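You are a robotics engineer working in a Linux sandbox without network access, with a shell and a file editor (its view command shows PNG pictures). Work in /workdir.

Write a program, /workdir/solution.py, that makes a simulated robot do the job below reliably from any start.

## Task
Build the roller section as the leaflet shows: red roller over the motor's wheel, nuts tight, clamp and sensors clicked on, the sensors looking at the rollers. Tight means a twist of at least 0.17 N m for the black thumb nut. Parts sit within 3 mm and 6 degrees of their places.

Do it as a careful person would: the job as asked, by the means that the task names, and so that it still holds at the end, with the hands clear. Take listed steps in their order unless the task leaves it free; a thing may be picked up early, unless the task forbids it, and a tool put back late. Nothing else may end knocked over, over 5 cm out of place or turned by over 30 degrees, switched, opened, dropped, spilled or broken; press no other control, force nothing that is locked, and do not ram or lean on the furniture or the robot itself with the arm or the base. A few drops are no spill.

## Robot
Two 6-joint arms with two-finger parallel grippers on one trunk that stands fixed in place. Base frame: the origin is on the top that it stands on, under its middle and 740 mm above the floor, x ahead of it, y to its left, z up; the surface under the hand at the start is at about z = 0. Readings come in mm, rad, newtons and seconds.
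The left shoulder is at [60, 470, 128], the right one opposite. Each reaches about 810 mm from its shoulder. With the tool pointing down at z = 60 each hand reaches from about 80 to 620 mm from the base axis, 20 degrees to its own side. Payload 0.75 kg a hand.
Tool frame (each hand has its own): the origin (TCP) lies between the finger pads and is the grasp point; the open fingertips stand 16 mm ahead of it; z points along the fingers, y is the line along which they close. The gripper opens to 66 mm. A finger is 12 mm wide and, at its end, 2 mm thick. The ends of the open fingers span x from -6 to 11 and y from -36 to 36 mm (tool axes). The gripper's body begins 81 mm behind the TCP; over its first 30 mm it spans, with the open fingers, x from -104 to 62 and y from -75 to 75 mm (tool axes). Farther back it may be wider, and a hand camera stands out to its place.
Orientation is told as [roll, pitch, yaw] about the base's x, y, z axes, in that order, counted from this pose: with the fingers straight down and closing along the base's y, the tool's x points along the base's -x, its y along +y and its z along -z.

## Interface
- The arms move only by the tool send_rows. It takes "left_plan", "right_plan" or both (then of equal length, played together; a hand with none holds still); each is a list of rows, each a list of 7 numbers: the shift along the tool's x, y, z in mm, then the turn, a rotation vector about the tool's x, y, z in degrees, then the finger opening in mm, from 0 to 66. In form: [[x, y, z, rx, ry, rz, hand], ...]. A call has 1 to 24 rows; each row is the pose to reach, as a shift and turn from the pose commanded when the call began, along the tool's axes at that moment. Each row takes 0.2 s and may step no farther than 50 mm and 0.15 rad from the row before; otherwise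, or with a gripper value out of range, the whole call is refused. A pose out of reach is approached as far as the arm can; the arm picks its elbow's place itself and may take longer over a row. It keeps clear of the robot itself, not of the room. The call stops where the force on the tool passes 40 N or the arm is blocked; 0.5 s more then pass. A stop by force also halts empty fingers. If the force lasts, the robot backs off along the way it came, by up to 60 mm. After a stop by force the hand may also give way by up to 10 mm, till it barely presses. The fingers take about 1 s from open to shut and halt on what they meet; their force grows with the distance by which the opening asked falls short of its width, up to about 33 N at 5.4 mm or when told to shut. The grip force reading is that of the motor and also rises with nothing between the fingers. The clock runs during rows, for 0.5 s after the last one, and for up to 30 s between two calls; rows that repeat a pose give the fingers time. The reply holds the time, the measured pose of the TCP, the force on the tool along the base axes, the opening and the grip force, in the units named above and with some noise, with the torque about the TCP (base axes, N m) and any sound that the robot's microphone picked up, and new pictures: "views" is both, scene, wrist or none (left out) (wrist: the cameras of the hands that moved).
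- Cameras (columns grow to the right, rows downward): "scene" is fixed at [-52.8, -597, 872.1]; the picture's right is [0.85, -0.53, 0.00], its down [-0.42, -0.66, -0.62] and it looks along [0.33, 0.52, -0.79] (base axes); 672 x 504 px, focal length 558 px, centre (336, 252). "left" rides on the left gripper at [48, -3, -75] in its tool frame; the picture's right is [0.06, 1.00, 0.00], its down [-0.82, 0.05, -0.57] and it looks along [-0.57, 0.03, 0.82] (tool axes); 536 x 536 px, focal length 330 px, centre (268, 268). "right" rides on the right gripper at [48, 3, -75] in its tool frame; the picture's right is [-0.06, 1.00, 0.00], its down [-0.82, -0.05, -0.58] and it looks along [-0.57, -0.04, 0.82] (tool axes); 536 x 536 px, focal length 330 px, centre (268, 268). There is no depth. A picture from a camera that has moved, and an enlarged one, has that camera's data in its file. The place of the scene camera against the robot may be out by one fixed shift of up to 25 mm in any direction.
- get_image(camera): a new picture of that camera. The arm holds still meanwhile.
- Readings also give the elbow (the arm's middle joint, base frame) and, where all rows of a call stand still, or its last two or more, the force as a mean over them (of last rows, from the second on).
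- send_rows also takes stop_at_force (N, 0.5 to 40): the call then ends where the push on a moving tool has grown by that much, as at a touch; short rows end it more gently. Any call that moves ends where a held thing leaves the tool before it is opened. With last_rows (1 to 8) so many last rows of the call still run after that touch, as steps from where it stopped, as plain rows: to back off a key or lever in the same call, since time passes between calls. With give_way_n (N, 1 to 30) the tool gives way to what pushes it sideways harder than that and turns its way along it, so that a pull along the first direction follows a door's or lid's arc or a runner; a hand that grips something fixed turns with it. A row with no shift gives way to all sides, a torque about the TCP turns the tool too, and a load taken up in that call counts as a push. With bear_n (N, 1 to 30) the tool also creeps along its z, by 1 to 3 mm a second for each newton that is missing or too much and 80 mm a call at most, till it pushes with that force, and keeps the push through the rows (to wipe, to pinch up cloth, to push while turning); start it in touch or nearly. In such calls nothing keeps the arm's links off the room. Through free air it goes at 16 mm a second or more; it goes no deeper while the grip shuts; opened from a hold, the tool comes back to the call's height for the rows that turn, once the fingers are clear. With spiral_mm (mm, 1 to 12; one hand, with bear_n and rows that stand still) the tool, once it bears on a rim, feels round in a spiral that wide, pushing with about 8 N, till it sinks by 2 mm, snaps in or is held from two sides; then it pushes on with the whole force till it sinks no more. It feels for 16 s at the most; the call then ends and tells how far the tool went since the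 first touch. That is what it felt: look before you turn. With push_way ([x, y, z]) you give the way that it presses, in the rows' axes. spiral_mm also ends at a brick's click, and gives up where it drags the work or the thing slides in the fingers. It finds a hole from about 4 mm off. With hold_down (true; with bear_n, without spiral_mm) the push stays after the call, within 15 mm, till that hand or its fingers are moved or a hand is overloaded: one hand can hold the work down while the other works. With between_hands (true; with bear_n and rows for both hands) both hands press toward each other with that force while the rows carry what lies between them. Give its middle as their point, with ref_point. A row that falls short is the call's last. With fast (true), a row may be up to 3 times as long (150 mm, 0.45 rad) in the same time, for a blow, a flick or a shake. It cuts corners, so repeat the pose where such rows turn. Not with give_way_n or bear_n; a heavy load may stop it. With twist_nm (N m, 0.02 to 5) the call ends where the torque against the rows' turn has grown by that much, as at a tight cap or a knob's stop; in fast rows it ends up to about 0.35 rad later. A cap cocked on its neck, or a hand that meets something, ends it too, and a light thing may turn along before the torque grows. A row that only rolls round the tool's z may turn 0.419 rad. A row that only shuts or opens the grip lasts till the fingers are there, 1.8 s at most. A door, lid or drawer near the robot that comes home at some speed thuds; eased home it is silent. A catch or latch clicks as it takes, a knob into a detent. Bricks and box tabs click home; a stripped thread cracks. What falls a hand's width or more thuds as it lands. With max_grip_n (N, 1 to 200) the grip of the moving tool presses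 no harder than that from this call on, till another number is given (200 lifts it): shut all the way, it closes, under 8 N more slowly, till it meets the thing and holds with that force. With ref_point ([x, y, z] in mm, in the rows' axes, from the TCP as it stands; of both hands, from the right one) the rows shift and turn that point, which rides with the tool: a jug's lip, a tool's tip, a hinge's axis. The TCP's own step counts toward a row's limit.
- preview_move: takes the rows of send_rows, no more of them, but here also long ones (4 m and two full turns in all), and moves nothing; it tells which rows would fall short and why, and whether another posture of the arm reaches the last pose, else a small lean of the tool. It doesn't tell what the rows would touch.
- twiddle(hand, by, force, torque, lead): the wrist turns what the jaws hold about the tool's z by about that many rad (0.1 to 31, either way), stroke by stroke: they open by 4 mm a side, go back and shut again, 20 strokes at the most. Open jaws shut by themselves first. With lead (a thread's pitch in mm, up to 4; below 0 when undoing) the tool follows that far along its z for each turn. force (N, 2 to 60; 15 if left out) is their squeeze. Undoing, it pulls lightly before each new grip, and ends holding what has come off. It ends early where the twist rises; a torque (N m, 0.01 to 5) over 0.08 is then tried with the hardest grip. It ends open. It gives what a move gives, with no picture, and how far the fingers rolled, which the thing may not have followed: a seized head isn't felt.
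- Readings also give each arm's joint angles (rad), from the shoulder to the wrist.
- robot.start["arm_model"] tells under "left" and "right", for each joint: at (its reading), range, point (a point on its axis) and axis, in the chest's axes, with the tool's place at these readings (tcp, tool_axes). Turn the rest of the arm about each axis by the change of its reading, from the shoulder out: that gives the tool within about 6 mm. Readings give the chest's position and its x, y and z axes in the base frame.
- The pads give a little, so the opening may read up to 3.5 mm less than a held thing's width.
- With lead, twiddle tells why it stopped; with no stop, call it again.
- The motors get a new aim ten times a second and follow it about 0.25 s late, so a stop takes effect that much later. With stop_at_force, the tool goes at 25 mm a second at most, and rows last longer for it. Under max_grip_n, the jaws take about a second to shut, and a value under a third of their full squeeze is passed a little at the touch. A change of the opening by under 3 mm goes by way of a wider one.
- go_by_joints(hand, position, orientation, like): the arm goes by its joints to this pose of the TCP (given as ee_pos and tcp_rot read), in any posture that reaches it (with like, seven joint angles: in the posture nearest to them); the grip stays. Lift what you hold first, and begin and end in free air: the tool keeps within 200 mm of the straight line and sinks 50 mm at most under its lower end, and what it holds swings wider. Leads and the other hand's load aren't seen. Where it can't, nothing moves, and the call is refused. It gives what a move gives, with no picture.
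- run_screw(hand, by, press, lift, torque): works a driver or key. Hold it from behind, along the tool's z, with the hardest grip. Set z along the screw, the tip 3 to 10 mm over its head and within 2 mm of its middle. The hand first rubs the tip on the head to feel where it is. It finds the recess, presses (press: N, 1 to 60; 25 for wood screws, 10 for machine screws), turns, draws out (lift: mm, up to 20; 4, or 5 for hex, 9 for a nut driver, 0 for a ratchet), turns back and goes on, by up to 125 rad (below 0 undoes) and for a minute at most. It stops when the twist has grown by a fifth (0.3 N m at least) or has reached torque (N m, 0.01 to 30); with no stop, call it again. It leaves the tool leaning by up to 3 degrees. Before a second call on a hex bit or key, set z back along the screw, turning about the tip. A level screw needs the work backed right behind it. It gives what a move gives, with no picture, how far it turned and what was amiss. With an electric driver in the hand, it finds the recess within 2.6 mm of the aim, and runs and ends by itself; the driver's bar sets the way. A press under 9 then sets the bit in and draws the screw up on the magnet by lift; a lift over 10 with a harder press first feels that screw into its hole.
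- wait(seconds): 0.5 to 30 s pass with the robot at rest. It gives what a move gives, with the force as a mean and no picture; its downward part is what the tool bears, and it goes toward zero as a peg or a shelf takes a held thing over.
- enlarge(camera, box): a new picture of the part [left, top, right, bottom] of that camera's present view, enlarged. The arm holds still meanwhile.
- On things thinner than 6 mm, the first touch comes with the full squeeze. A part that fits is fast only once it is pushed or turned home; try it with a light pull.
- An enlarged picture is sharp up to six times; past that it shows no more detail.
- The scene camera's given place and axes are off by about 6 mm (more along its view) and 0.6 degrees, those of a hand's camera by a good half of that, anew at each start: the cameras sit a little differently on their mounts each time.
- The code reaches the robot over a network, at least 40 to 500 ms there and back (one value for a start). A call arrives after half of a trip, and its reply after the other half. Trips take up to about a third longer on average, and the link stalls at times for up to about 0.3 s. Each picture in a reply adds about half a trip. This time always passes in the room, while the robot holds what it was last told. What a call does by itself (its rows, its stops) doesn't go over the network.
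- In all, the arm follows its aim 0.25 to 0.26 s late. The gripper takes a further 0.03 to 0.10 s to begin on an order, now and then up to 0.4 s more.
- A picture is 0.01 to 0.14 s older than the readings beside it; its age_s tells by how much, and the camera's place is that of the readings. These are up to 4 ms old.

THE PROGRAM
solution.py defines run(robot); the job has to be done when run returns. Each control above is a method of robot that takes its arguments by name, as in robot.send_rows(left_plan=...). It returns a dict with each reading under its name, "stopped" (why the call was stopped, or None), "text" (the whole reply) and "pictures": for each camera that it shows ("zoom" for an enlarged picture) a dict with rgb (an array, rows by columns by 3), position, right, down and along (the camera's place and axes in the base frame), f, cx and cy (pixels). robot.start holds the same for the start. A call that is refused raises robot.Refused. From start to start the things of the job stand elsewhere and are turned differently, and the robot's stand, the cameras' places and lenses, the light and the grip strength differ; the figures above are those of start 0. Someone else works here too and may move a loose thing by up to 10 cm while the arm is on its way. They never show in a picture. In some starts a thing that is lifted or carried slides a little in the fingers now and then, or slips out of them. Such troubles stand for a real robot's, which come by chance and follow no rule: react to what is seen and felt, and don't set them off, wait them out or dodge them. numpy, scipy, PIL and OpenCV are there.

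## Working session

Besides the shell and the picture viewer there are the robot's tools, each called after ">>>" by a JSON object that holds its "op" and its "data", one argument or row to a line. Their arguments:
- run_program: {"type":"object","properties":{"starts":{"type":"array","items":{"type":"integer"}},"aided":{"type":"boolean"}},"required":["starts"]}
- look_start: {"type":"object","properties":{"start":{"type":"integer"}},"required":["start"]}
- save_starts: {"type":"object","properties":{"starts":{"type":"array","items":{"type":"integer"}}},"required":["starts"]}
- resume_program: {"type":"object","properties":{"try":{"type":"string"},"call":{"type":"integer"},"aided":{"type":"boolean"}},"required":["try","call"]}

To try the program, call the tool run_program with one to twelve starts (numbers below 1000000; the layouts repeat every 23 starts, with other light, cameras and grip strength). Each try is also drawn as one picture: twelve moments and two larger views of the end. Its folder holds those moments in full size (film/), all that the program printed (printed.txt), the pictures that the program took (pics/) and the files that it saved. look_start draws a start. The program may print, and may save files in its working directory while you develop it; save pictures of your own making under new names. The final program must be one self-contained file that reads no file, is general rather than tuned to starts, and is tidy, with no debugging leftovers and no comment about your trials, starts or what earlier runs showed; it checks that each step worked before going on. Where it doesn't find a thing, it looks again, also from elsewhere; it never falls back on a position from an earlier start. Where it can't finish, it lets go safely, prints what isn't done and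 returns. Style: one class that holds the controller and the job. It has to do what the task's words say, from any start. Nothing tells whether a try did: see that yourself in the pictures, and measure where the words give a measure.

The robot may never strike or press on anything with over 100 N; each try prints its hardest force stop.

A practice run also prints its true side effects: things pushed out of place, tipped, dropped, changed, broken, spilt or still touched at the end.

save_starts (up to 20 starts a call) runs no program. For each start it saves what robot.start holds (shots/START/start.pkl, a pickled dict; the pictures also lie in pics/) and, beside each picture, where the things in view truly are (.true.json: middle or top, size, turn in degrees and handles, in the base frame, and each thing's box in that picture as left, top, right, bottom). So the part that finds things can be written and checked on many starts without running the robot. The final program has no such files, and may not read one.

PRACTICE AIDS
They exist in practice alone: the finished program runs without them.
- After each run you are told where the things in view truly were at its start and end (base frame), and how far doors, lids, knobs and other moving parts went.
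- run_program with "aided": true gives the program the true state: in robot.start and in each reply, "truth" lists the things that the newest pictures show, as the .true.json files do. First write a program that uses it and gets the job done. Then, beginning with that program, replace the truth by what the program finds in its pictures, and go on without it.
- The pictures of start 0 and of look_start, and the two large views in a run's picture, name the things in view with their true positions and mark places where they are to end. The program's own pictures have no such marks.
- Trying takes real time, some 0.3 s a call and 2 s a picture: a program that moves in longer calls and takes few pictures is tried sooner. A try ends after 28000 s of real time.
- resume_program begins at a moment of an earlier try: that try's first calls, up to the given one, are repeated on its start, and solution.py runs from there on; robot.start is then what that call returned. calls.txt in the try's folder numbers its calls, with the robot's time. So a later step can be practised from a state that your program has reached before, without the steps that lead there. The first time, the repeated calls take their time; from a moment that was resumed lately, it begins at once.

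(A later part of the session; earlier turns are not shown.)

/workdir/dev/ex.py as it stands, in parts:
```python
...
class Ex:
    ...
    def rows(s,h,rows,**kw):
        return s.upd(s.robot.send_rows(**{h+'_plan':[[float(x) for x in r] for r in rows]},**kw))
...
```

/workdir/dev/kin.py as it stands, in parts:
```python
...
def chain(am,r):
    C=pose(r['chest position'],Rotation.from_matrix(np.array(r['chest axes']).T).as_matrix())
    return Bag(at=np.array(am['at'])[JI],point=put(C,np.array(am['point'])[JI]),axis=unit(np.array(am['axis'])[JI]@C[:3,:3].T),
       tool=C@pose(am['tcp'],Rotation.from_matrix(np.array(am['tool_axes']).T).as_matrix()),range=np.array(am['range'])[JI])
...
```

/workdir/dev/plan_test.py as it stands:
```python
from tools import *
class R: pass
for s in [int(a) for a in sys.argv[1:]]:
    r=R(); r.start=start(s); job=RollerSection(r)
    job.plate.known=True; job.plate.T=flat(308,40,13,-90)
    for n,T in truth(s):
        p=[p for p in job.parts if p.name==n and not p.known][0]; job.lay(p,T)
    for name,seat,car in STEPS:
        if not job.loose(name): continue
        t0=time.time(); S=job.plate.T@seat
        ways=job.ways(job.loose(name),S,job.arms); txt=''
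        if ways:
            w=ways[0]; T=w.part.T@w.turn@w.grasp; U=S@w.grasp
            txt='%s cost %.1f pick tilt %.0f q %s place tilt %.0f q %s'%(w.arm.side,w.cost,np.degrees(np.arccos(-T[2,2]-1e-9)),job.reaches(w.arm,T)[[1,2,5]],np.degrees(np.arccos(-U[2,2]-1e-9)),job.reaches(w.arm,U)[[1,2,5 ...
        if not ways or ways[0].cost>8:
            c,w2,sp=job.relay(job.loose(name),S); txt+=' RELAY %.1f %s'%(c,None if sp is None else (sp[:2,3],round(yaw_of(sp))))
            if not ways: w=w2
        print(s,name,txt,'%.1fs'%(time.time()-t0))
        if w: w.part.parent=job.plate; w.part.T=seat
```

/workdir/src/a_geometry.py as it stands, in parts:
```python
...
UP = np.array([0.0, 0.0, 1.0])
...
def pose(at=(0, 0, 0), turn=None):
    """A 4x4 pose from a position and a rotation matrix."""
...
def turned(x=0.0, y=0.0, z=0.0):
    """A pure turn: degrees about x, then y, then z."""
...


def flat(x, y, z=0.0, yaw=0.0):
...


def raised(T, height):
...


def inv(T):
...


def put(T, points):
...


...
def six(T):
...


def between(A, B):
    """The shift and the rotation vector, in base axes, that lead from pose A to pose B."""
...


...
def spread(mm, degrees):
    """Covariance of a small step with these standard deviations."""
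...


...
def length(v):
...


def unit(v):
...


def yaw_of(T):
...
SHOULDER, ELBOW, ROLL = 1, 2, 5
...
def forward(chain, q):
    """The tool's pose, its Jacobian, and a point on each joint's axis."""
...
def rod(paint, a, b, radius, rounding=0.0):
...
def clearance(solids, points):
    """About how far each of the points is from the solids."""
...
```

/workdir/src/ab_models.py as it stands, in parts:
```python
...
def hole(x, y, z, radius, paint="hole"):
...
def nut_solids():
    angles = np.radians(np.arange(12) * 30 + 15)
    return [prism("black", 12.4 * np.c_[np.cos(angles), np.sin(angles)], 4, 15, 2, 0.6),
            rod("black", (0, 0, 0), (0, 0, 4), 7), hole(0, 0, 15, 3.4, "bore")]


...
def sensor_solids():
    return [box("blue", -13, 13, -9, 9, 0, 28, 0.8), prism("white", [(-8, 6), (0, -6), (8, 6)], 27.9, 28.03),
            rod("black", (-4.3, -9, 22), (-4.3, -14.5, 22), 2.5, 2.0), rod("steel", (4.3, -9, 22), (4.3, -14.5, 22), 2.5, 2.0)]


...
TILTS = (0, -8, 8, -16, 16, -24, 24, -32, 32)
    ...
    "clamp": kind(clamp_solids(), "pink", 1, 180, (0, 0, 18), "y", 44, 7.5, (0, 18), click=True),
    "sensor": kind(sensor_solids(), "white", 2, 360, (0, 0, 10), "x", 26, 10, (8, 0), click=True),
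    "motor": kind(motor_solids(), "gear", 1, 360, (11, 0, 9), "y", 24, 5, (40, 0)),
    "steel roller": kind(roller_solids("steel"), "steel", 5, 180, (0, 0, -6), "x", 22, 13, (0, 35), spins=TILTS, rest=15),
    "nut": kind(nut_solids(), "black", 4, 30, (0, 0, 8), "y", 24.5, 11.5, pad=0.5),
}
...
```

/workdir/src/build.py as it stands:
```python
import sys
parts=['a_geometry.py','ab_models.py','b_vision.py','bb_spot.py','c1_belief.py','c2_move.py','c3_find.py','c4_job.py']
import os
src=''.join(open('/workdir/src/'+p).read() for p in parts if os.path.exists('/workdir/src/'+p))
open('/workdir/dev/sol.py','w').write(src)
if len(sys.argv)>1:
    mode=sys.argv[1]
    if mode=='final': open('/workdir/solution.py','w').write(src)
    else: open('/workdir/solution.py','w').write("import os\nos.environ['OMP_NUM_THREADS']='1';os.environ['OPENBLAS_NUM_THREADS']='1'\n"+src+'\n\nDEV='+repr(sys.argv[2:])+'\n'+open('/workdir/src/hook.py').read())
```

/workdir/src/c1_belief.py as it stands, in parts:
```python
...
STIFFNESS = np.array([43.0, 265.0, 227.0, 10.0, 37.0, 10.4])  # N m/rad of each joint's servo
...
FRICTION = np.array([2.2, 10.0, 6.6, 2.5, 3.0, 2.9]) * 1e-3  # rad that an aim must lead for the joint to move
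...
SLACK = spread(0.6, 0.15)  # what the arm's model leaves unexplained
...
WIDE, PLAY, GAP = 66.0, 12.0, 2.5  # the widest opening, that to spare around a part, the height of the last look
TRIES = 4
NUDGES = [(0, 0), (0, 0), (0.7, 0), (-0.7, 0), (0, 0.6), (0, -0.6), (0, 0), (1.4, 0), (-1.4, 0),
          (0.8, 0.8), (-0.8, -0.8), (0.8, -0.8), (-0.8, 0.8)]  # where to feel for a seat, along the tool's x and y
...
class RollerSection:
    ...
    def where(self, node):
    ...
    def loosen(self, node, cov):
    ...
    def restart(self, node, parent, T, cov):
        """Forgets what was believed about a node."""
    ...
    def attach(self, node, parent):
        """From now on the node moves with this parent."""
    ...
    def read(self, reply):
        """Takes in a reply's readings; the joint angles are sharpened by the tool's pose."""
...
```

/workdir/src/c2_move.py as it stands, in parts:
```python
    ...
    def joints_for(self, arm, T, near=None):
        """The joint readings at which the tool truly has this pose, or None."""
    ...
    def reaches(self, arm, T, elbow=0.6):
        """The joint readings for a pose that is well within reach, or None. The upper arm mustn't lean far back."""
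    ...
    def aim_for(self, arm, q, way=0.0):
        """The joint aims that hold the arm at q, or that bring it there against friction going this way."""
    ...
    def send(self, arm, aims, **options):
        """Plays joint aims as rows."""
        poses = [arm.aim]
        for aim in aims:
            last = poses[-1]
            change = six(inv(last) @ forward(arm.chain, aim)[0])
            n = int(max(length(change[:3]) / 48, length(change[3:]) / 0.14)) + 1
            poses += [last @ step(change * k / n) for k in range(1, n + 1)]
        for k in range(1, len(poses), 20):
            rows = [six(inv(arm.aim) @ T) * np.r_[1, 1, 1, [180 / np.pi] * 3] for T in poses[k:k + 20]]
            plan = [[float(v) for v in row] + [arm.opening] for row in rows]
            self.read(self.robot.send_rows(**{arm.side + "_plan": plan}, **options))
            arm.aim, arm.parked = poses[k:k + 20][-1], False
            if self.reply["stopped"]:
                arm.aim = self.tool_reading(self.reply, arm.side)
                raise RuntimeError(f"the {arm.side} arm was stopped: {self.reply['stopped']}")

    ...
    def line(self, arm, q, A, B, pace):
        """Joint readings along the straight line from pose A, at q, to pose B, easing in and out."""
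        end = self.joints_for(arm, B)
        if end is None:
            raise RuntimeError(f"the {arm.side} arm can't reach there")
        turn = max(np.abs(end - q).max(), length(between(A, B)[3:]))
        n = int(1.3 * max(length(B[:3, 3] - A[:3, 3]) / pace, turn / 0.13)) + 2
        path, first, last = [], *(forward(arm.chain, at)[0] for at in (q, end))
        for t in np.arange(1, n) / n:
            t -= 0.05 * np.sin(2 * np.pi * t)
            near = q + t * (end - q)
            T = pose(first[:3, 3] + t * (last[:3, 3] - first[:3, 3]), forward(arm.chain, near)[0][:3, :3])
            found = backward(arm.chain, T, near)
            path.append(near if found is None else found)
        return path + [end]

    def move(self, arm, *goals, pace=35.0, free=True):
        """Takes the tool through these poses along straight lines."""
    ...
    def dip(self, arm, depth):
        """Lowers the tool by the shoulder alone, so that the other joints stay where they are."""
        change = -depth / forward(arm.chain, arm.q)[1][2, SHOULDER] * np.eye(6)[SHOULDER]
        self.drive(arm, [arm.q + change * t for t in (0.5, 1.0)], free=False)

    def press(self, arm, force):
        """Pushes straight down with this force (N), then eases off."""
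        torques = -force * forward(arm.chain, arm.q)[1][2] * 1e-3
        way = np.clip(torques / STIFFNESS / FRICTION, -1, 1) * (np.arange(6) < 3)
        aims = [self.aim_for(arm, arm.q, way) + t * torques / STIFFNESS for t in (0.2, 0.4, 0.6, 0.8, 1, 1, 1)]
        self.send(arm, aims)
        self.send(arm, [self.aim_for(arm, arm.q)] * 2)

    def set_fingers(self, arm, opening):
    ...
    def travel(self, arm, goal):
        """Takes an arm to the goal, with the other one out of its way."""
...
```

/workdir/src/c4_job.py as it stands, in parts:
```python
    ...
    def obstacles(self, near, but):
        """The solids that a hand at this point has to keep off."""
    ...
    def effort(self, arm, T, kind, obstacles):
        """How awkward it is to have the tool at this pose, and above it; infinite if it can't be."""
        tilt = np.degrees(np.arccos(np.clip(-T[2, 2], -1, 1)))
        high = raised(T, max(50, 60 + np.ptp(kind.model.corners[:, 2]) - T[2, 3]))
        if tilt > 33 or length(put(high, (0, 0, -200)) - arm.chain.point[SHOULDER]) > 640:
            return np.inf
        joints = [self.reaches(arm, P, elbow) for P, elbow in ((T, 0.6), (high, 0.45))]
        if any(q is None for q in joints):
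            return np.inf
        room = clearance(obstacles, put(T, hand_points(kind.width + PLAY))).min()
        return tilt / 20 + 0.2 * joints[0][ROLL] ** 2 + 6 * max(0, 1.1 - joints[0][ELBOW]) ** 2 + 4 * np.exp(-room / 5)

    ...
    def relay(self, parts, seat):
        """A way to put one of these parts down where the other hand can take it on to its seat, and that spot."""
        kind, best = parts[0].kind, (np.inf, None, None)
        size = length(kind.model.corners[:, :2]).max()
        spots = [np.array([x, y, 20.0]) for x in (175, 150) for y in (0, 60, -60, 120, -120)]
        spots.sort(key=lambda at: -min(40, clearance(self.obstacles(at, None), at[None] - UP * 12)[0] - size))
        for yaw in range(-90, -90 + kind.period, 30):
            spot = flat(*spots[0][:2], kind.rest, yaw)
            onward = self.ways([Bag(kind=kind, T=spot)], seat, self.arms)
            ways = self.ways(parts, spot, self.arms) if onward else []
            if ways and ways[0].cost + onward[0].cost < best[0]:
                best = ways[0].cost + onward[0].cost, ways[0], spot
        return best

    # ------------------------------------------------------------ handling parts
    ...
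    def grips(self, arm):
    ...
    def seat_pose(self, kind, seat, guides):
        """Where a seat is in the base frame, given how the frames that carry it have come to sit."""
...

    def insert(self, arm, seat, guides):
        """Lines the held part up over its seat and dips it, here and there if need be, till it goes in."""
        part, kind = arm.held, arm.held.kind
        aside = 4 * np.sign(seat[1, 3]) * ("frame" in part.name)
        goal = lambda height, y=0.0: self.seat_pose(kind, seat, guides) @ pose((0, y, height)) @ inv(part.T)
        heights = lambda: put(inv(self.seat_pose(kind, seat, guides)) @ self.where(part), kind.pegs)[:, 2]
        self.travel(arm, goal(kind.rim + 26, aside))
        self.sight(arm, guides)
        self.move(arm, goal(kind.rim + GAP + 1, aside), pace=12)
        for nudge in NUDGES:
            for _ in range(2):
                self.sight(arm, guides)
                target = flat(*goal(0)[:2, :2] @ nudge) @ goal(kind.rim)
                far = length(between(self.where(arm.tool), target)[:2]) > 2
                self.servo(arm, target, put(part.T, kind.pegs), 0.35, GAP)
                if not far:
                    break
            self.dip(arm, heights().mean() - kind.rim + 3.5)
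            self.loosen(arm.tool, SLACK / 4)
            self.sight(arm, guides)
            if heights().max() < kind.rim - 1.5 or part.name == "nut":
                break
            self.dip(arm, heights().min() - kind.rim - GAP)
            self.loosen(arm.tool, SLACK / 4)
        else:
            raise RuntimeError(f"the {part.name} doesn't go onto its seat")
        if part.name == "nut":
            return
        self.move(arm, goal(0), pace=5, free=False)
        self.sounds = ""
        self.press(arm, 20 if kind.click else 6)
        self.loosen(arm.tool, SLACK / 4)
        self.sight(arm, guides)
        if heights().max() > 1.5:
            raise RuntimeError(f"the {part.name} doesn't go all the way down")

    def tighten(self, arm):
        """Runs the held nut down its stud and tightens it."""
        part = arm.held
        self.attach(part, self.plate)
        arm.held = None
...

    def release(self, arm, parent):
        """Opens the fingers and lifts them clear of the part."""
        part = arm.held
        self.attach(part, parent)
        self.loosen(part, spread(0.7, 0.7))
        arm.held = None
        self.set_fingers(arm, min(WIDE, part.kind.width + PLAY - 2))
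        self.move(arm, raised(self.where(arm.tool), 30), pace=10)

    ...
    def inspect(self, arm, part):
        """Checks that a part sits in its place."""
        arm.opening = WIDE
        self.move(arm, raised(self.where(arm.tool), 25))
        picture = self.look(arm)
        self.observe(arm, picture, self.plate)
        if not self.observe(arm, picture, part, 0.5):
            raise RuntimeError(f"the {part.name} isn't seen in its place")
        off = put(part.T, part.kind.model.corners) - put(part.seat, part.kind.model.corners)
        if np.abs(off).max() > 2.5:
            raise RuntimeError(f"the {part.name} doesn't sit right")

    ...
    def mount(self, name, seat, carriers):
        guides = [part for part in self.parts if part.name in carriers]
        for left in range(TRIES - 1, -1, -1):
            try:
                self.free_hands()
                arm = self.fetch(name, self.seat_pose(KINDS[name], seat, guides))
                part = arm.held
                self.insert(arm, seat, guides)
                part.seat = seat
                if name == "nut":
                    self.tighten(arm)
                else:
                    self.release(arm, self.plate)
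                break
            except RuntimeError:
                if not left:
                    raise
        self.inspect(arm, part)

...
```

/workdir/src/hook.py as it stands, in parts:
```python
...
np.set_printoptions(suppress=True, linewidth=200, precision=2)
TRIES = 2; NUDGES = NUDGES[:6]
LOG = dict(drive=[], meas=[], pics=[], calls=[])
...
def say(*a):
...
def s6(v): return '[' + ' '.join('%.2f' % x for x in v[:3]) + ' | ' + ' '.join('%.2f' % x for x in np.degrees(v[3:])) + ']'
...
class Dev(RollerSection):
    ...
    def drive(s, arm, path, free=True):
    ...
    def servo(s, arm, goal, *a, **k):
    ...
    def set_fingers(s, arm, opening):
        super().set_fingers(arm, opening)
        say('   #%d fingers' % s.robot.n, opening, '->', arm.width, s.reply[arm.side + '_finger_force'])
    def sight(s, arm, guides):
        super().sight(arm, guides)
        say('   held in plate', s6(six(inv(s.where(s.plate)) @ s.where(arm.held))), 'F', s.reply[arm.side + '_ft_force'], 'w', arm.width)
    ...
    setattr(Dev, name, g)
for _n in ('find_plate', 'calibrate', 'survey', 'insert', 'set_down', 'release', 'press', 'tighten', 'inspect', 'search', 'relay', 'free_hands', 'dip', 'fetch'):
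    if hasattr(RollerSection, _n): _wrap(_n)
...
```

```bash
cd /workdir/src; python - <<'EOF'
def sub(p,a,b):
    s=open(p).read(); assert s.count(a)==1,(p,a,s.count(a)); open(p,'w').write(s.replace(a,b))
p='ab_models.py'
sub(p,"12.4 * np.c_[np.cos(angles), np.sin(angles)], 4, 15, 2, 0.6)","12.35 * np.c_[np.cos(angles), np.sin(angles)], 4, 15, 2, 0.7)")
sub(p,'hole(0, 0, 15, 3.4, "bore")','hole(0, 0, 15, 3.35, "bore")')
sub(p,'''rod("black", (-4.3, -9, 22), (-4.3, -14.5, 22), 2.5, 2.0), rod("steel", (4.3, -9, 22), (4.3, -14.5, 22), 2.5, 2.0)]''',
'''rod("black", (-4, -9, 22), (-4, -15, 22), 2.5, 1.5), rod("steel", (4, -9, 22), (4, -15, 22), 2.5, 1.5)]''')
sub(p,'(0, 0, 8), "y", 24.5, 11.5, pad=0.5)','(0, 0, 8), "y", 24, 11.5, pad=0.5)')
sub(p,'''(0, 0, 10), "x", 26, 10, (8, 0), click=True)''','''(0, 0, 10), "x", 26, 10, (8, 0), TILTS[:5], click=True)''')

p='c1_belief.py'
sub(p,"TRIES = 4\n","STROKE, TIGHT = np.radians(92), 0.23  # how far a nut is turned at a time, and the twist (N m) that ends it\nTRIES = 4\n")

p='c2_move.py'
sub(p,"length(change[3:]) / 0.14)) + 1","length(change[3:]) / (0.42 if \"fast\" in options else 0.14))) + 1")
sub(p,'''        end = self.joints_for(arm, B)
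        if end is None:
            raise RuntimeError(f"the {arm.side} arm can't reach there")
''','''        inward = unit((arm.chain.point[0] - B[:3, 3]) * (1, 1, 0))
        ends = (self.joints_for(arm, pose(inward * short) @ B) for short in range(0, 80, 8))
        end = next((end for end in ends if end is not None and end[ELBOW] > 0.35), None)
        if end is None:
            raise RuntimeError(f"the {arm.side} arm can't reach there")
''')
sub(p,'''        """Joint readings along the straight line from pose A, at q, to pose B, easing in and out."""''',
'''        """Joint readings along the straight line from pose A, at q, to pose B or as near as the arm reaches."""''')
sub(p,'''        self.drive(arm, [arm.q + change * t for t in (0.5, 1.0)], free=False)

    def press(self, arm, force):
        """Pushes straight down with this force (N), then eases off."""
        torques = -force * forward(arm.chain, arm.q)[1][2] * 1e-3
        way = np.clip(torques / STIFFNESS / FRICTION, -1, 1) * (np.arange(6) < 3)
        aims = [self.aim_for(arm, arm.q, way) + t * torques / STIFFNESS for t in (0.2, 0.4, 0.6, 0.8, 1, 1, 1)]
        self.send(arm, aims)
        self.send(arm, [self.aim_for(arm, arm.q)] * 2)
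''','''        self.drive(arm, [arm.q + change * t for t in (0.5, 1.0)], free=depth < 0)

    def bearing(self, arm, force):
        """The joint aims at which the tool, where it stands, pushes straight down with this force (N)."""
        lead = -force * forward(arm.chain, arm.q)[1][2] * 1e-3 / STIFFNESS
        return self.aim_for(arm, arm.q, np.clip(lead / FRICTION, -1, 1) * (np.arange(6) < 3)) + lead

    def press(self, arm, force):
        """Pushes down, then eases off."""
        self.send(arm, [self.bearing(arm, force * t) for t in (0.2, 0.4, 0.6, 0.8, 1, 1, 1)])
        self.send(arm, [self.bearing(arm, 0)] * 2)

    def roll(self, arm, angle, force=0.0):
        """Turns the upright tool clockwise, pushing down with this force. Returns the twist (N m) that it meets."""
        way = -np.sign(forward(arm.chain, arm.q)[1][5, ROLL])
        aim = self.bearing(arm, force) + way * angle * np.eye(6)[ROLL]
        self.send(arm, [aim] * 2, fast=True)
        return way * (aim - self.aim_for(arm, arm.q))[ROLL] * STIFFNESS[ROLL]
''')

p='c4_job.py'
sub(p,'''        high = raised(T, max(50, 60 + np.ptp(kind.model.corners[:, 2]) - T[2, 3]))
        if tilt > 33 or length(put(high, (0, 0, -200)) - arm.chain.point[SHOULDER]) > 640:
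            return np.inf
        joints = [self.reaches(arm, P, elbow) for P, elbow in ((T, 0.6), (high, 0.45))]
''','''        high = raised(T, max(45, 75 + np.ptp(kind.model.corners[:, 2]) - T[2, 3]))
        if tilt > 33 or length(put(high, (0, 0, -200)) - arm.chain.point[SHOULDER]) > 640:
            return np.inf
        joints = [self.reaches(arm, P, elbow) for P, elbow in ((T, 0.6), (high, 0.4))]
''')
sub(p,"6 * max(0, 1.1 - joints[0][ELBOW]) ** 2","8 * max(0, 1.25 - joints[0][ELBOW]) ** 2")
sub(p,'''        spots = [np.array([x, y, 20.0]) for x in (175, 150) for y in (0, 60, -60, 120, -120)]
        spots.sort(key=lambda at: -min(40, clearance(self.obstacles(at, None), at[None] - UP * 12)[0] - size))
        for yaw in range(-90, -90 + kind.period, 30):
            spot = flat(*spots[0][:2], kind.rest, yaw)
            onward = self.ways([Bag(kind=kind, T=spot)], seat, self.arms)
            ways = self.ways(parts, spot, self.arms) if onward else []
            if ways and ways[0].cost + onward[0].cost < best[0]:
                best = ways[0].cost + onward[0].cost, ways[0], spot
        return best
''','''        spots = [np.array([x, y, 8.0]) for y in (0, 30, -30, 60, -60) for x in (165, 135, 195)]
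        room = lambda at: min(35, clearance(self.obstacles(at, None), at[None])[0] - size)
        for at in sorted(spots, key=lambda at: -room(at)):
            for yaw in range(-90, -90 + kind.period, 30):
                spot = flat(*at[:2], kind.rest, yaw)
                outline = put(spot, kind.model.rows[::10, :3])
                if clearance(self.obstacles(at, None), outline).min() < 10:
                    continue
                onward = self.ways([Bag(kind=kind, T=spot)], seat, self.arms)
                ways = self.ways(parts, spot, self.arms) if onward else []
                if ways and ways[0].cost + onward[0].cost < best[0]:
                    best = ways[0].cost + onward[0].cost, ways[0], spot
            if best[0] < 8:
                break
        return best
''')
s=open(p).read()
a=s.index("    def insert(self"); b=s.index("    def release(self")
s=s[:a]+'''    def insert(self, arm, seat, guides):
        """Lines the held part up over its seat and dips it, here and there if need be, till it goes in."""
        part, kind = arm.held, arm.held.kind
        aside = 4 * np.sign(seat[1, 3]) * ("frame" in part.name)
        goal = lambda height, y=0.0: self.seat_pose(kind, seat, guides) @ pose((0, y, height)) @ inv(part.T)
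        heights = lambda: put(inv(self.seat_pose(kind, seat, guides)) @ self.where(part), kind.pegs)[:, 2]
        self.travel(arm, goal(kind.rim + 26, aside))
        self.sight(arm, guides)
        self.move(arm, goal(kind.rim + GAP + 2, aside), pace=12)
        for nudge in NUDGES:
            for _ in range(2):
                for _ in range(4):
                    if heights().min() < kind.rim + 1:
                        self.dip(arm, heights().min() - kind.rim - GAP - 0.5)
                self.sight(arm, guides)
                target = flat(*goal(0)[:2, :2] @ nudge) @ goal(kind.rim)
                far = length(between(self.where(arm.tool), target)[:2]) > 2
                self.servo(arm, target, put(part.T, kind.pegs), 0.35, GAP)
                if not far:
                    break
            for _ in range(2):
                if heights().mean() > kind.rim - 3:
                    self.dip(arm, heights().mean() - kind.rim + 4.5)
            self.loosen(arm.tool, SLACK / 4)
            self.sight(arm, guides)
            if heights().max() < kind.rim - 1.7:
                if part.name == "nut" or self.push_home(arm, goal(0), guides, heights):
                    return
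                self.move(arm, goal(kind.rim + GAP + 1), pace=5, free=False)
            self.loosen(arm.tool, SLACK / 4)
        raise RuntimeError(f"the {part.name} doesn't go onto its seat")

    def push_home(self, arm, goal, guides, heights):
        """Lowers a part that has entered its seat and presses it. True if it is down and, where it should, has clicked."""
        self.sounds = ""
        self.move(arm, goal, pace=5, free=False)
        for force in (18, 28) if arm.held.kind.click else (6,):
            self.press(arm, force)
            if "snap" in self.sounds:
                break
        self.loosen(arm.tool, SLACK / 4)
        self.sight(arm, guides)
        return "snap" in self.sounds if arm.held.kind.click else heights().max() < 1.7

    def tighten(self, arm):
        """Runs the held nut down its stud, stroke by stroke as the frame leaves room, till it takes the twist."""
        part = arm.held
        grasp = min(part.kind.grasps, key=lambda grasp: length(six(grasp @ part.T)))
        start = self.where(self.plate) @ part.seat @ flat(0, 0, 0.5, np.degrees(STROKE / 2)) @ grasp
        self.press(arm, 4)
        self.roll(arm, STROKE / 2, 2)
        self.attach(part, self.plate)
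        for _ in range(45):
            self.set_fingers(arm, part.kind.width + 8)
            self.roll(arm, between(start, self.where(arm.tool))[5])
            if length(between(start, self.where(arm.tool))[:3] * (1, 1, 0.7)) > 1.3:
                self.move(arm, start)
            self.set_fingers(arm, 0)
            if not self.grips(arm):
                break
            if self.roll(arm, 0.06) > TIGHT or self.roll(arm, STROKE - 0.06, 2) > TIGHT and self.roll(arm, 0.06) > TIGHT:
                part.seat = part.seat @ turned(z=yaw_of(inv(self.where(self.plate)) @ self.where(arm.tool)))
                self.restart(part, self.plate, part.seat, spread((0.3, 0.3, 2), (0.5, 0.5, 10)))
                return
        raise RuntimeError("the nut doesn't get tight")

'''+s[b:]
open(p,'w').write(s)
sub(p,'''                    self.tighten(arm)
                else:
                    self.release(arm, self.plate)
''','''                    self.tighten(arm)
                self.release(arm, self.plate)
''')
sub(p,'''        off = put(part.T, part.kind.model.corners) - put(part.seat, part.kind.model.corners)
''','''        points = part.kind.model.corners * ((0, 0, 1) if part.name == "nut" else 1)
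        off = put(part.T, points) - put(part.seat, points)
''')
EOF
python - <<'EOF'
p='/workdir/src/hook.py'; s=open(p).read()
s=s.replace("    def sight(s, arm, guides):","""    def roll(s, arm, angle, force=0.0):
        t = super().roll(arm, angle, force)
        if angle > 0: say('   #%d roll %.2f twist %.2f' % (s.robot.n, angle, t), 'tool', s6(six(inv(s.where(s.plate)) @ s.where(arm.tool)))[:22], 'w', arm.width)
        return t
    def sight(s, arm, guides):""")
s=s.replace("        say('   #%d fingers'","        if not (arm.held and arm.held.parent is s.plate): say('   #%d fingers'")
s=s.replace("'dip', 'fetch')","'dip', 'fetch', 'push_home')")
s=s.replace("TRIES = 2; NUDGES = NUDGES[:6]","TRIES = 3; NUDGES = NUDGES[:9]")
open(p,'w').write(s)
EOF
python build.py dev steps 0-19; cd ../dev; python plan_test.py 0 3 8 2>&1 | cut -c1-150
```

```text
0 motor  RELAY 2.0 (array([165.,   0.]), -90) 2.4s
0 clamp  RELAY 0.8 (array([165.,   0.]), -90) 1.7s
0 green frame right cost 2.3 pick tilt 16 q [ 0.52  1.42 -1.1 ] place tilt 16 q [ 0.7   1.05 -0.61] 0.9s
0 pink frame left cost 1.0 pick tilt 0 q [ 0.59  1.28 -0.98] place tilt 0 q [ 0.51  1.38 -0.46] 1.1s
0 nut right cost 1.0 pick tilt 0 q [ 0.29  1.9  -0.55] place tilt 0 q [ 0.44  1.59 -0.68] 0.5s
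0 nut right cost 1.0 pick tilt 0 q [ 0.4   1.72 -0.31] place tilt 0 q [ 0.32  1.78 -0.55] 0.4s
0 steel roller left cost 1.6 pick tilt 0 q [-0.3   2.63  0.06] place tilt 16 q [0.68 1.07 1.03] 1.2s
0 steel roller left cost 1.9 pick tilt 0 q [-0.28  2.62 -0.21] place tilt 8 q [0.65 1.12 1.05] 0.9s
0 steel roller left cost 1.7 pick tilt 0 q [-0.27  2.61  0.32] place tilt 0 q [0.61 1.17 1.06] 0.9s
0 steel roller left cost 1.8 pick tilt 0 q [ 0.02  2.29 -0.13] place tilt 0 q [0.5  1.37 1.02] 0.7s
0 steel roller left cost 1.8 pick tilt 0 q [0.03 2.28 0.21] place tilt 0 q [0.39 1.54 0.98] 0.6s
0 red roller left cost 1.6 pick tilt 0 q [0.01 2.3  0.04] place tilt 0 q [0.3  1.69 0.93] 0.6s
0 rail left cost 1.4 pick tilt 0 q [0.06 2.26 0.6 ] place tilt 0 q [ 0.61  1.12 -0.58] 1.1s
0 rail right cost 2.7 pick tilt 8 q [0.27 1.96 1.12] place tilt 8 q [ 0.66  1.04 -0.43] 1.1s
0 stop right cost 2.3 pick tilt 0 q [0.49 1.59 0.29] place tilt 0 q [0.43 1.42 1.  ] 1.3s
0 stop left cost 2.2 pick tilt 0 q [ 0.45  1.66 -0.14] place tilt 0 q [0.22 1.74 0.9 ] 0.6s
3 motor  RELAY 2.0 (array([165.,   0.]), -90) 2.8s
3 green frame right cost 2.3 pick tilt 16 q [ 0.59  1.3  -1.01] place tilt 16 q [ 0.7   1.05 -0.61] 0.8s
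3 pink frame left cost 0.3 pick tilt 0 q [ 0.46  1.51 -1.13] place tilt 0 q [ 0.51  1.38 -0.46] 0.7s
3 nut right cost 0.9 pick tilt 0 q [ 0.34  1.82 -0.03] place tilt 0 q [ 0.44  1.59 -0.68] 0.9s
3 nut right cost 0.9 pick tilt 0 q [ 0.24  1.99 -0.22] place tilt 0 q [ 0.32  1.78 -0.55] 0.4s
3 nut  RELAY 1.1 (array([165.,   0.]), -90) 0.7s
3 steel roller left cost 1.7 pick tilt 0 q [-0.01  2.33  0.44] place tilt 16 q [0.68 1.07 1.03] 1.6s
3 steel roller left cost 2.1 pick tilt 0 q [-0.29  2.62  0.67] place tilt 8 q [0.65 1.12 1.05] 1.4s
3 steel roller left cost 2.0 pick tilt 0 q [0.14 2.13 0.72] place tilt 0 q [0.61 1.17 1.06] 1.1s
3 steel roller left cost 1.9 pick tilt 0 q [-0.17  2.51  0.84] place tilt 0 q [0.5  1.37 1.02] 0.9s
3 steel roller left cost 1.8 pick tilt 0 q [-0.05  2.38  0.97] place tilt 0 q [0.39 1.54 0.98] 0.8s
3 red roller left cost 1.7 pick tilt 0 q [0.05 2.25 0.59] place tilt 0 q [0.3  1.69 0.93] 0.6s
3 rail left cost 1.3 pick tilt 0 q [0.09 2.22 0.63] place tilt 0 q [ 0.61  1.12 -0.58] 1.6s
3 rail right cost 2.4 pick tilt 8 q [0.24 2.01 0.98] place tilt 8 q [ 0.66  1.04 -0.43] 1.2s
3 stop right cost 2.4 pick tilt 0 q [0.56 1.46 0.75] place tilt 0 q [0.43 1.42 1.  ] 1.3s
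3 stop left cost 2.3 pick tilt 0 q [0.74 1.14 0.29] place tilt 0 q [0.22 1.73 0.9 ] 0.9s
8 motor  RELAY 2.0 (array([165.,   0.]), -90) 2.8s
8 clamp  RELAY 9.0 (array([165.,   0.]), -90) 20.5s
8 green frame right cost 2.4 pick tilt 16 q [ 0.47  1.51 -1.27] place tilt 16 q [ 0.7   1.05 -0.61] 0.8s
8 pink frame left cost 0.3 pick tilt 0 q [ 0.58  1.3  -0.98] place tilt 0 q [ 0.51  1.38 -0.46] 1.1s
8 nut right cost 0.9 pick tilt 0 q [0.2  2.04 0.08] place tilt 0 q [ 0.44  1.59 -0.68] 0.5s
8 nut right cost 1.0 pick tilt 0 q [ 0.2   2.04 -0.73] place tilt 0 q [ 0.32  1.78 -0.55] 0.3s
8 steel roller left cost 1.6 pick tilt 0 q [-0.08  2.41 -0.1 ] place tilt 16 q [0.69 1.07 1.03] 1.6s
8 steel roller left cost 2.0 pick tilt 0 q [-0.42  2.73 -0.16] place tilt 8 q [0.65 1.12 1.05] 1.2s
8 steel roller left cost 1.8 pick tilt 0 q [-0.42  2.73  0.17] place tilt 0 q [0.61 1.17 1.06] 1.2s
8 steel roller left cost 1.7 pick tilt 0 q [-0.35  2.68  0.47] place tilt 0 q [0.5  1.37 1.02] 0.9s
8 steel roller left cost 1.8 pick tilt 0 q [-0.05  2.37  0.29] place tilt 0 q [0.39 1.54 0.98] 0.5s
8 red roller left cost 1.6 pick tilt 0 q [-0.08  2.41  0.1 ] place tilt 0 q [0.3  1.69 0.93] 0.4s
8 rail right cost 3.4 pick tilt 16 q [0.04 2.32 1.14] place tilt 16 q [ 0.69  1.   -0.6 ] 1.6s
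8 rail left cost 6.9 pick tilt 0 q [0.16 2.12 0.83] place tilt 0 q [ 0.48  1.34 -0.46] 1.1s
8 stop right cost 4.0 pick tilt 8 q [0.83 0.97 0.12] place tilt 8 q [0.38 1.5  1.1 ] 1.1s
8 stop left cost 2.3 pick tilt 0 q [0.57 1.44 0.4 ] place tilt 0 q [0.22 1.73 0.89] 0.9s
```

```bash
cd /workdir/src; sed -i 's/            if best\[0\] < 8:/            if best[0] < np.inf:/' c4_job.py; python build.py dev steps 0-19
```

```text
(no output)
```

>>> {"op": "run_program", "data": {
  "starts": [0,3,8,11,12,13]
}}

```text
start 0: the program ran to its end; ended at 2395 s after 1350 calls; force stops 0; side effects: none; picture: runs/017_start0/film.png
truly, at the start (base frame, mm): gear motor middle [176.0, -264.0, 20.0], turned -73.0 degrees; pink side frame middle [488.0, 209.0, 35.0], turned -88.0 degrees; green side frame middle [471.0, -161.0, 35.0], turned -92.0 degrees; red drive roller middle [329.0, 386.0, 15.0], turned -105.0 degrees; steel roller middle [246.0, 461.0, 15.0], turned -105.0 degrees; steel roller middle [233.0, 413.0, 15.0], turned -105.0 degrees; steel roller middle [219.0, 365.0, 15.0], turned -105.0 degrees; steel roller middle [342.0, 434.0, 15.0], turned -105.0 degrees; steel roller middle [316.0, 338.0, 15.0], turned -105.0 degrees; guide rail middle [276.0, 269.0, 6.0], turned -8.0 degrees; end stop middle [497.0, 509.0, 9.0], turned -93.0 degrees; guide rail middle [320.0, -181.0, 6.0], turned -7.0 degrees; end stop middle [503.0, -376.0, 9.0], turned -95.0 degrees; motor clamp middle [208.0, -378.0, 18.0], turned -110.0 degrees; black thumb nut middle [417.0, -237.0, 8.0], turned 81.0 degrees; black thumb nut middle [401.0, -285.0, 8.0], turned 60.0 degrees
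truly, at the end (base frame, mm): gear motor middle [309.0, 116.0, 36.0], turned -90.0 degrees; pink side frame middle [269.0, 40.0, 50.0], turned -90.0 degrees; green side frame middle [339.0, 39.0, 50.0], turned -90.0 degrees; red drive roller middle [304.0, 134.0, 68.0], turned -91.0 degrees; steel roller middle [304.0, 21.0, 68.0], turned -92.0 degrees; steel roller middle [303.0, -17.0, 68.0], turned -91.0 degrees; steel roller middle [305.0, -55.0, 68.0], turned -91.0 degrees; steel roller middle [305.0, 58.0, 68.0], turned -91.0 degrees; steel roller middle [305.0, 96.0, 68.0], turned -91.0 degrees; guide rail middle [340.0, 38.0, 82.0], turned -90.0 degrees; end stop middle [304.0, 155.0, 85.0], turned -91.0 degrees; guide rail middle [269.0, 41.0, 82.0], turned 90.0 degrees; end stop middle [304.0, -76.0, 85.0], turned -91.0 degrees; motor clamp middle [305.0, 84.0, 35.0], turned -90.0 degrees; black thumb nut middle [269.0, -120.0, 29.0], turned 63.0 degrees; black thumb nut middle [339.0, -120.0, 29.0], turned 68.0 degrees
0 1 [2 the green frame doesn't sit right] 3 [4 the nut doesn't sit right] [5 the nut doesn't sit right] 6 7 8 9 10 11 12 13 14 15 16 17 18 19

start 3: the program ran to its end; ended at 4876 s after 2539 calls; force stops 0; side effects: none; picture: runs/017_start3/film.png
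truly, at the start (base frame, mm): gear motor middle [153.0, -186.0, 20.0], turned -72.0 degrees; pink side frame middle [472.0, 263.0, 35.0], turned -92.0 degrees; green side frame middle [474.0, -126.0, 35.0], turned -93.0 degrees; red drive roller middle [355.0, 437.0, 15.0], turned -62.0 degrees; steel roller middle [243.0, 435.0, 15.0], turned -62.0 degrees; steel roller middle [266.0, 391.0, 15.0], turned -62.0 degrees; steel roller middle [290.0, 346.0, 15.0], turned -62.0 degrees; steel roller middle [332.0, 481.0, 15.0], turned -62.0 degrees; steel roller middle [378.0, 393.0, 15.0], turned -62.0 degrees; guide rail middle [302.0, 283.0, 6.0], turned -1.0 degrees; end stop middle [589.0, 463.0, 9.0], turned -74.0 degrees; guide rail middle [321.0, -194.0, 6.0], turned -1.0 degrees; end stop middle [521.0, -343.0, 9.0], turned -118.0 degrees; black thumb nut middle [392.0, -243.0, 8.0], turned 106.0 degrees; black thumb nut middle [445.0, -342.0, 8.0], turned 80.0 degrees; black thumb nut middle [423.0, -421.0, 8.0], turned 110.0 degrees
truly, at the end (base frame, mm): gear motor middle [166.0, 3.0, 20.0], turned -90.0 degrees; pink side frame middle [268.0, 40.0, 50.0], turned -90.0 degrees; green side frame middle [338.0, 40.0, 50.0], turned -90.0 degrees; red drive roller middle [304.0, 134.0, 68.0], turned -90.0 degrees; steel roller middle [243.0, 435.0, 15.0], turned -62.0 degrees; steel roller middle [266.0, 391.0, 15.0], turned -62.0 degrees; steel roller middle [289.0, 346.0, 15.0], turned -62.0 degrees; steel roller middle [303.0, 20.0, 68.0], turned -90.0 degrees; steel roller middle [304.0, -56.0, 68.0], turned -90.0 degrees; guide rail middle [338.0, 40.0, 82.0], turned -90.0 degrees; end stop middle [304.0, 155.0, 85.0], turned -90.0 degrees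; guide rail middle [269.0, 40.0, 82.0], turned 90.0 degrees; end stop middle [302.0, -77.0, 85.0], turned -90.0 degrees; motor clamp middle [304.0, 84.0, 34.0], turned -91.0 degrees; black thumb nut middle [269.0, 200.0, 29.0], turned 133.0 degrees; black thumb nut middle [339.0, 200.0, 29.0], turned 165.0 degrees
[0 the motor doesn't go onto its seat] 1 2 3 4 5 6 [7 the nut doesn't sit right] 8 [9 no steel roller is found] 10 [11 no steel roller is found] [12 no steel roller is found] 13 14 15 16 17 18 19

start 8: the program ran to its end; ended at 4939 s after 3112 calls; force stops 0; side effects: none; picture: runs/017_start8/film.png
truly, at the start (base frame, mm): gear motor middle [136.0, -273.0, 20.0], turned -64.0 degrees; pink side frame middle [469.0, 187.0, 35.0], turned -91.0 degrees; green side frame middle [473.0, -206.0, 35.0], turned -88.0 degrees; red drive roller middle [279.0, 349.0, 15.0], turned -113.0 degrees; steel roller middle [206.0, 434.0, 15.0], turned -113.0 degrees; steel roller middle [187.0, 388.0, 15.0], turned -113.0 degrees; steel roller middle [167.0, 341.0, 15.0], turned -113.0 degrees; steel roller middle [298.0, 395.0, 15.0], turned -113.0 degrees; steel roller middle [260.0, 303.0, 15.0], turned -113.0 degrees; guide rail middle [298.0, 238.0, 6.0], turned 4.0 degrees; end stop middle [536.0, 401.0, 9.0], turned -75.0 degrees; guide rail middle [315.0, -271.0, 6.0], turned -4.0 degrees; end stop middle [625.0, -335.0, 9.0], turned -83.0 degrees; motor clamp middle [197.0, -447.0, 18.0], turned -102.0 degrees; black thumb nut middle [317.0, -227.0, 8.0], turned 85.0 degrees; black thumb nut middle [390.0, -345.0, 8.0], turned 76.0 degrees
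truly, at the end (base frame, mm): gear motor middle [310.0, 71.0, 38.0], turned -86.0 degrees; pink side frame middle [271.0, -6.0, 51.0], turned -91.0 degrees; green side frame middle [473.0, -200.0, 35.0], turned -89.0 degrees; red drive roller middle [279.0, 349.0, 15.0], turned -113.0 degrees; steel roller middle [167.0, 341.0, 15.0], turned -113.0 degrees; steel roller middle [298.0, 395.0, 15.0], turned -113.0 degrees; guide rail middle [271.0, -5.0, 82.0], turned -91.0 degrees; end stop middle [536.0, 401.0, 9.0], turned -75.0 degrees; guide rail middle [315.0, -271.0, 6.0], turned -4.0 degrees; end stop middle [625.0, -335.0, 9.0], turned -83.0 degrees; motor clamp middle [197.0, -447.0, 18.0], turned -102.0 degrees; black thumb nut middle [317.0, -227.0, 8.0], turned 85.0 degrees; black thumb nut middle [272.0, 155.0, 29.0], turned 66.0 degrees; black thumb nut middle [339.0, -166.0, 29.0], turned 164.0 degrees; black thumb nut middle [207.0, -219.0, 8.0], turned 105.0 degrees; end sensor middle [366.0, -82.0, 88.0], turned -91.0 degrees
0 [1 the clamp isn't gripped as it should be] [2 the green frame doesn't go onto its seat] [3 the pink frame doesn't sit right] 4 [5 the plate can't be made out] [6 the nut doesn't go onto its seat] [7 the nut doesn't sit right] [15 the rail doesn't sit right] 18 [19 the sensor doesn't go onto its seat]

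start 11: the program ran to its end; ended at 3571 s after 2135 calls; force stops 0; side effects: none; picture: runs/017_start11/film.png
truly, at the start (base frame, mm): gear motor middle [239.0, -284.0, 20.0], turned -74.0 degrees; pink side frame middle [480.0, 260.0, 35.0], turned -86.0 degrees; green side frame middle [482.0, -117.0, 35.0], turned -91.0 degrees; red drive roller middle [323.0, 427.0, 15.0], turned -79.0 degrees; steel roller middle [216.0, 458.0, 15.0], turned -79.0 degrees; steel roller middle [225.0, 408.0, 15.0], turned -79.0 degrees; steel roller middle [234.0, 359.0, 15.0], turned -79.0 degrees; steel roller middle [314.0, 476.0, 15.0], turned -79.0 degrees; steel roller middle [332.0, 378.0, 15.0], turned -79.0 degrees; guide rail middle [247.0, 297.0, 6.0], turned 1.0 degrees; end stop middle [611.0, 432.0, 9.0], turned -118.0 degrees; guide rail middle [334.0, -200.0, 6.0], turned -9.0 degrees; end stop middle [540.0, -375.0, 9.0], turned -74.0 degrees; motor clamp middle [135.0, -303.0, 18.0], turned -96.0 degrees; black thumb nut middle [405.0, -281.0, 8.0], turned 96.0 degrees; black thumb nut middle [458.0, -339.0, 8.0], turned 123.0 degrees
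truly, at the end (base frame, mm): gear motor middle [308.0, 116.0, 36.0], turned -90.0 degrees; pink side frame middle [269.0, 42.0, 50.0], turned -90.0 degrees; green side frame middle [339.0, 41.0, 50.0], turned -90.0 degrees; red drive roller middle [305.0, 136.0, 68.0], turned -90.0 degrees; steel roller middle [302.0, -54.0, 68.0], turned -91.0 degrees; steel roller middle [303.0, 60.0, 68.0], turned -91.0 degrees; steel roller middle [304.0, 98.0, 68.0], turned -91.0 degrees; steel roller middle [303.0, -16.0, 68.0], turned -91.0 degrees; steel roller middle [304.0, 22.0, 68.0], turned -91.0 degrees; guide rail middle [339.0, 40.0, 82.0], turned -90.0 degrees; end stop middle [305.0, 157.0, 85.0], turned -90.0 degrees; guide rail middle [339.0, -198.0, 6.0], turned -9.0 degrees; end stop middle [303.0, -75.0, 85.0], turned -91.0 degrees; motor clamp middle [304.0, 85.0, 34.0], turned -90.0 degrees; black thumb nut middle [339.0, -119.0, 29.0], turned 129.0 degrees; black thumb nut middle [339.0, 201.0, 29.0], turned 138.0 degrees
0 1 2 3 4 5 [6 the nut doesn't sit right] [7 the nut doesn't sit right] 8 9 10 11 12 13 14 [15 the rail doesn't go onto its seat] 16 17 18 19

start 12: the program ran to its end; ended at 2866 s after 1536 calls; force stops 0; side effects: none; picture: runs/017_start12/film.png
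truly, at the start (base frame, mm): gear motor middle [127.0, -278.0, 20.0], turned -58.0 degrees; pink side frame middle [472.0, 212.0, 35.0], turned -90.0 degrees; green side frame middle [480.0, -155.0, 35.0], turned -90.0 degrees; red drive roller middle [288.0, 387.0, 15.0], turned -100.0 degrees; steel roller middle [198.0, 453.0, 15.0], turned -100.0 degrees; steel roller middle [189.0, 404.0, 15.0], turned -100.0 degrees; steel roller middle [181.0, 355.0, 15.0], turned -100.0 degrees; steel roller middle [297.0, 436.0, 15.0], turned -100.0 degrees; steel roller middle [279.0, 337.0, 15.0], turned -100.0 degrees; guide rail middle [322.0, 265.0, 6.0], turned -9.0 degrees; end stop middle [561.0, 475.0, 9.0], turned -126.0 degrees; guide rail middle [297.0, -200.0, 6.0], turned -15.0 degrees; end stop middle [583.0, -294.0, 9.0], turned -91.0 degrees; motor clamp middle [221.0, -313.0, 18.0], turned -91.0 degrees; black thumb nut middle [396.0, -273.0, 8.0], turned 103.0 degrees; black thumb nut middle [364.0, -333.0, 8.0], turned 103.0 degrees
truly, at the end (base frame, mm): gear motor middle [309.0, 116.0, 36.0], turned -90.0 degrees; pink side frame middle [270.0, 39.0, 50.0], turned -90.0 degrees; green side frame middle [340.0, 41.0, 50.0], turned -90.0 degrees; red drive roller middle [306.0, 134.0, 68.0], turned -89.0 degrees; steel roller middle [306.0, -18.0, 68.0], turned -89.0 degrees; steel roller middle [306.0, 59.0, 68.0], turned -89.0 degrees; steel roller middle [306.0, 96.0, 68.0], turned -89.0 degrees; steel roller middle [306.0, -56.0, 68.0], turned -89.0 degrees; steel roller middle [305.0, 21.0, 68.0], turned -89.0 degrees; guide rail middle [341.0, 40.0, 82.0], turned -90.0 degrees; end stop middle [304.0, -77.0, 85.0], turned -89.0 degrees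; guide rail middle [270.0, 39.0, 82.0], turned 90.0 degrees; end stop middle [305.0, 155.0, 85.0], turned 91.0 degrees; motor clamp middle [304.0, 84.0, 34.0], turned -90.0 degrees; black thumb nut middle [340.0, 200.0, 29.0], turned 89.0 degrees; black thumb nut middle [270.0, 200.0, 29.0], turned 157.0 degrees
0 1 2 3 [4 the nut doesn't sit right] 5 [6 the nut doesn't sit right] [7 the nut doesn't sit right] 8 9 10 11 12 13 14 15 16 17 18 19

start 13: the program ran to its end; ended at 2422 s after 1464 calls; force stops 1, the hardest at 40 N; side effects: none; picture: runs/017_start13/film.png
truly, at the start (base frame, mm): gear motor middle [119.0, -185.0, 20.0], turned -76.0 degrees; pink side frame middle [474.0, 227.0, 35.0], turned -92.0 degrees; green side frame middle [467.0, -188.0, 35.0], turned -90.0 degrees; red drive roller middle [345.0, 445.0, 15.0], turned -100.0 degrees; steel roller middle [255.0, 512.0, 15.0], turned -100.0 degrees; steel roller middle [246.0, 463.0, 15.0], turned -100.0 degrees; steel roller middle [354.0, 495.0, 15.0], turned -100.0 degrees; steel roller middle [336.0, 396.0, 15.0], turned -100.0 degrees; guide rail middle [269.0, 278.0, 6.0], turned -3.0 degrees; end stop middle [582.0, 380.0, 9.0], turned -111.0 degrees; guide rail middle [331.0, -194.0, 6.0], turned 11.0 degrees; end stop middle [495.0, -424.0, 9.0], turned -54.0 degrees; motor clamp middle [189.0, -391.0, 18.0], turned -88.0 degrees; black thumb nut middle [257.0, -263.0, 8.0], turned 77.0 degrees; black thumb nut middle [409.0, -323.0, 8.0], turned 56.0 degrees; black thumb nut middle [359.0, -346.0, 8.0], turned 62.0 degrees
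truly, at the end (base frame, mm): gear motor middle [308.0, 116.0, 36.0], turned -89.0 degrees; pink side frame middle [270.0, 40.0, 50.0], turned -90.0 degrees; green side frame middle [479.0, -192.0, 35.0], turned -88.0 degrees; red drive roller middle [345.0, 445.0, 15.0], turned -100.0 degrees; steel roller middle [255.0, 512.0, 15.0], turned -100.0 degrees; steel roller middle [246.0, 463.0, 15.0], turned -100.0 degrees; steel roller middle [354.0, 495.0, 15.0], turned -100.0 degrees; steel roller middle [336.0, 396.0, 15.0], turned -100.0 degrees; guide rail middle [271.0, 39.0, 82.0], turned -90.0 degrees; end stop middle [582.0, 380.0, 9.0], turned -111.0 degrees; guide rail middle [334.0, -205.0, 6.0], turned 4.0 degrees; end stop middle [495.0, -424.0, 9.0], turned -54.0 degrees; motor clamp middle [189.0, -391.0, 18.0], turned -88.0 degrees; black thumb nut middle [270.0, -120.0, 29.0], turned 91.0 degrees; black thumb nut middle [269.0, 200.0, 29.0], turned 68.0 degrees; black thumb nut middle [339.0, 200.0, 29.0], turned 105.0 degrees
[0 the motor isn't seen in its place] [1 the clamp isn't gripped as it should be] [2 the green frame isn't gripped as it should be] 3 4 5 6 7 15 18 19
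```

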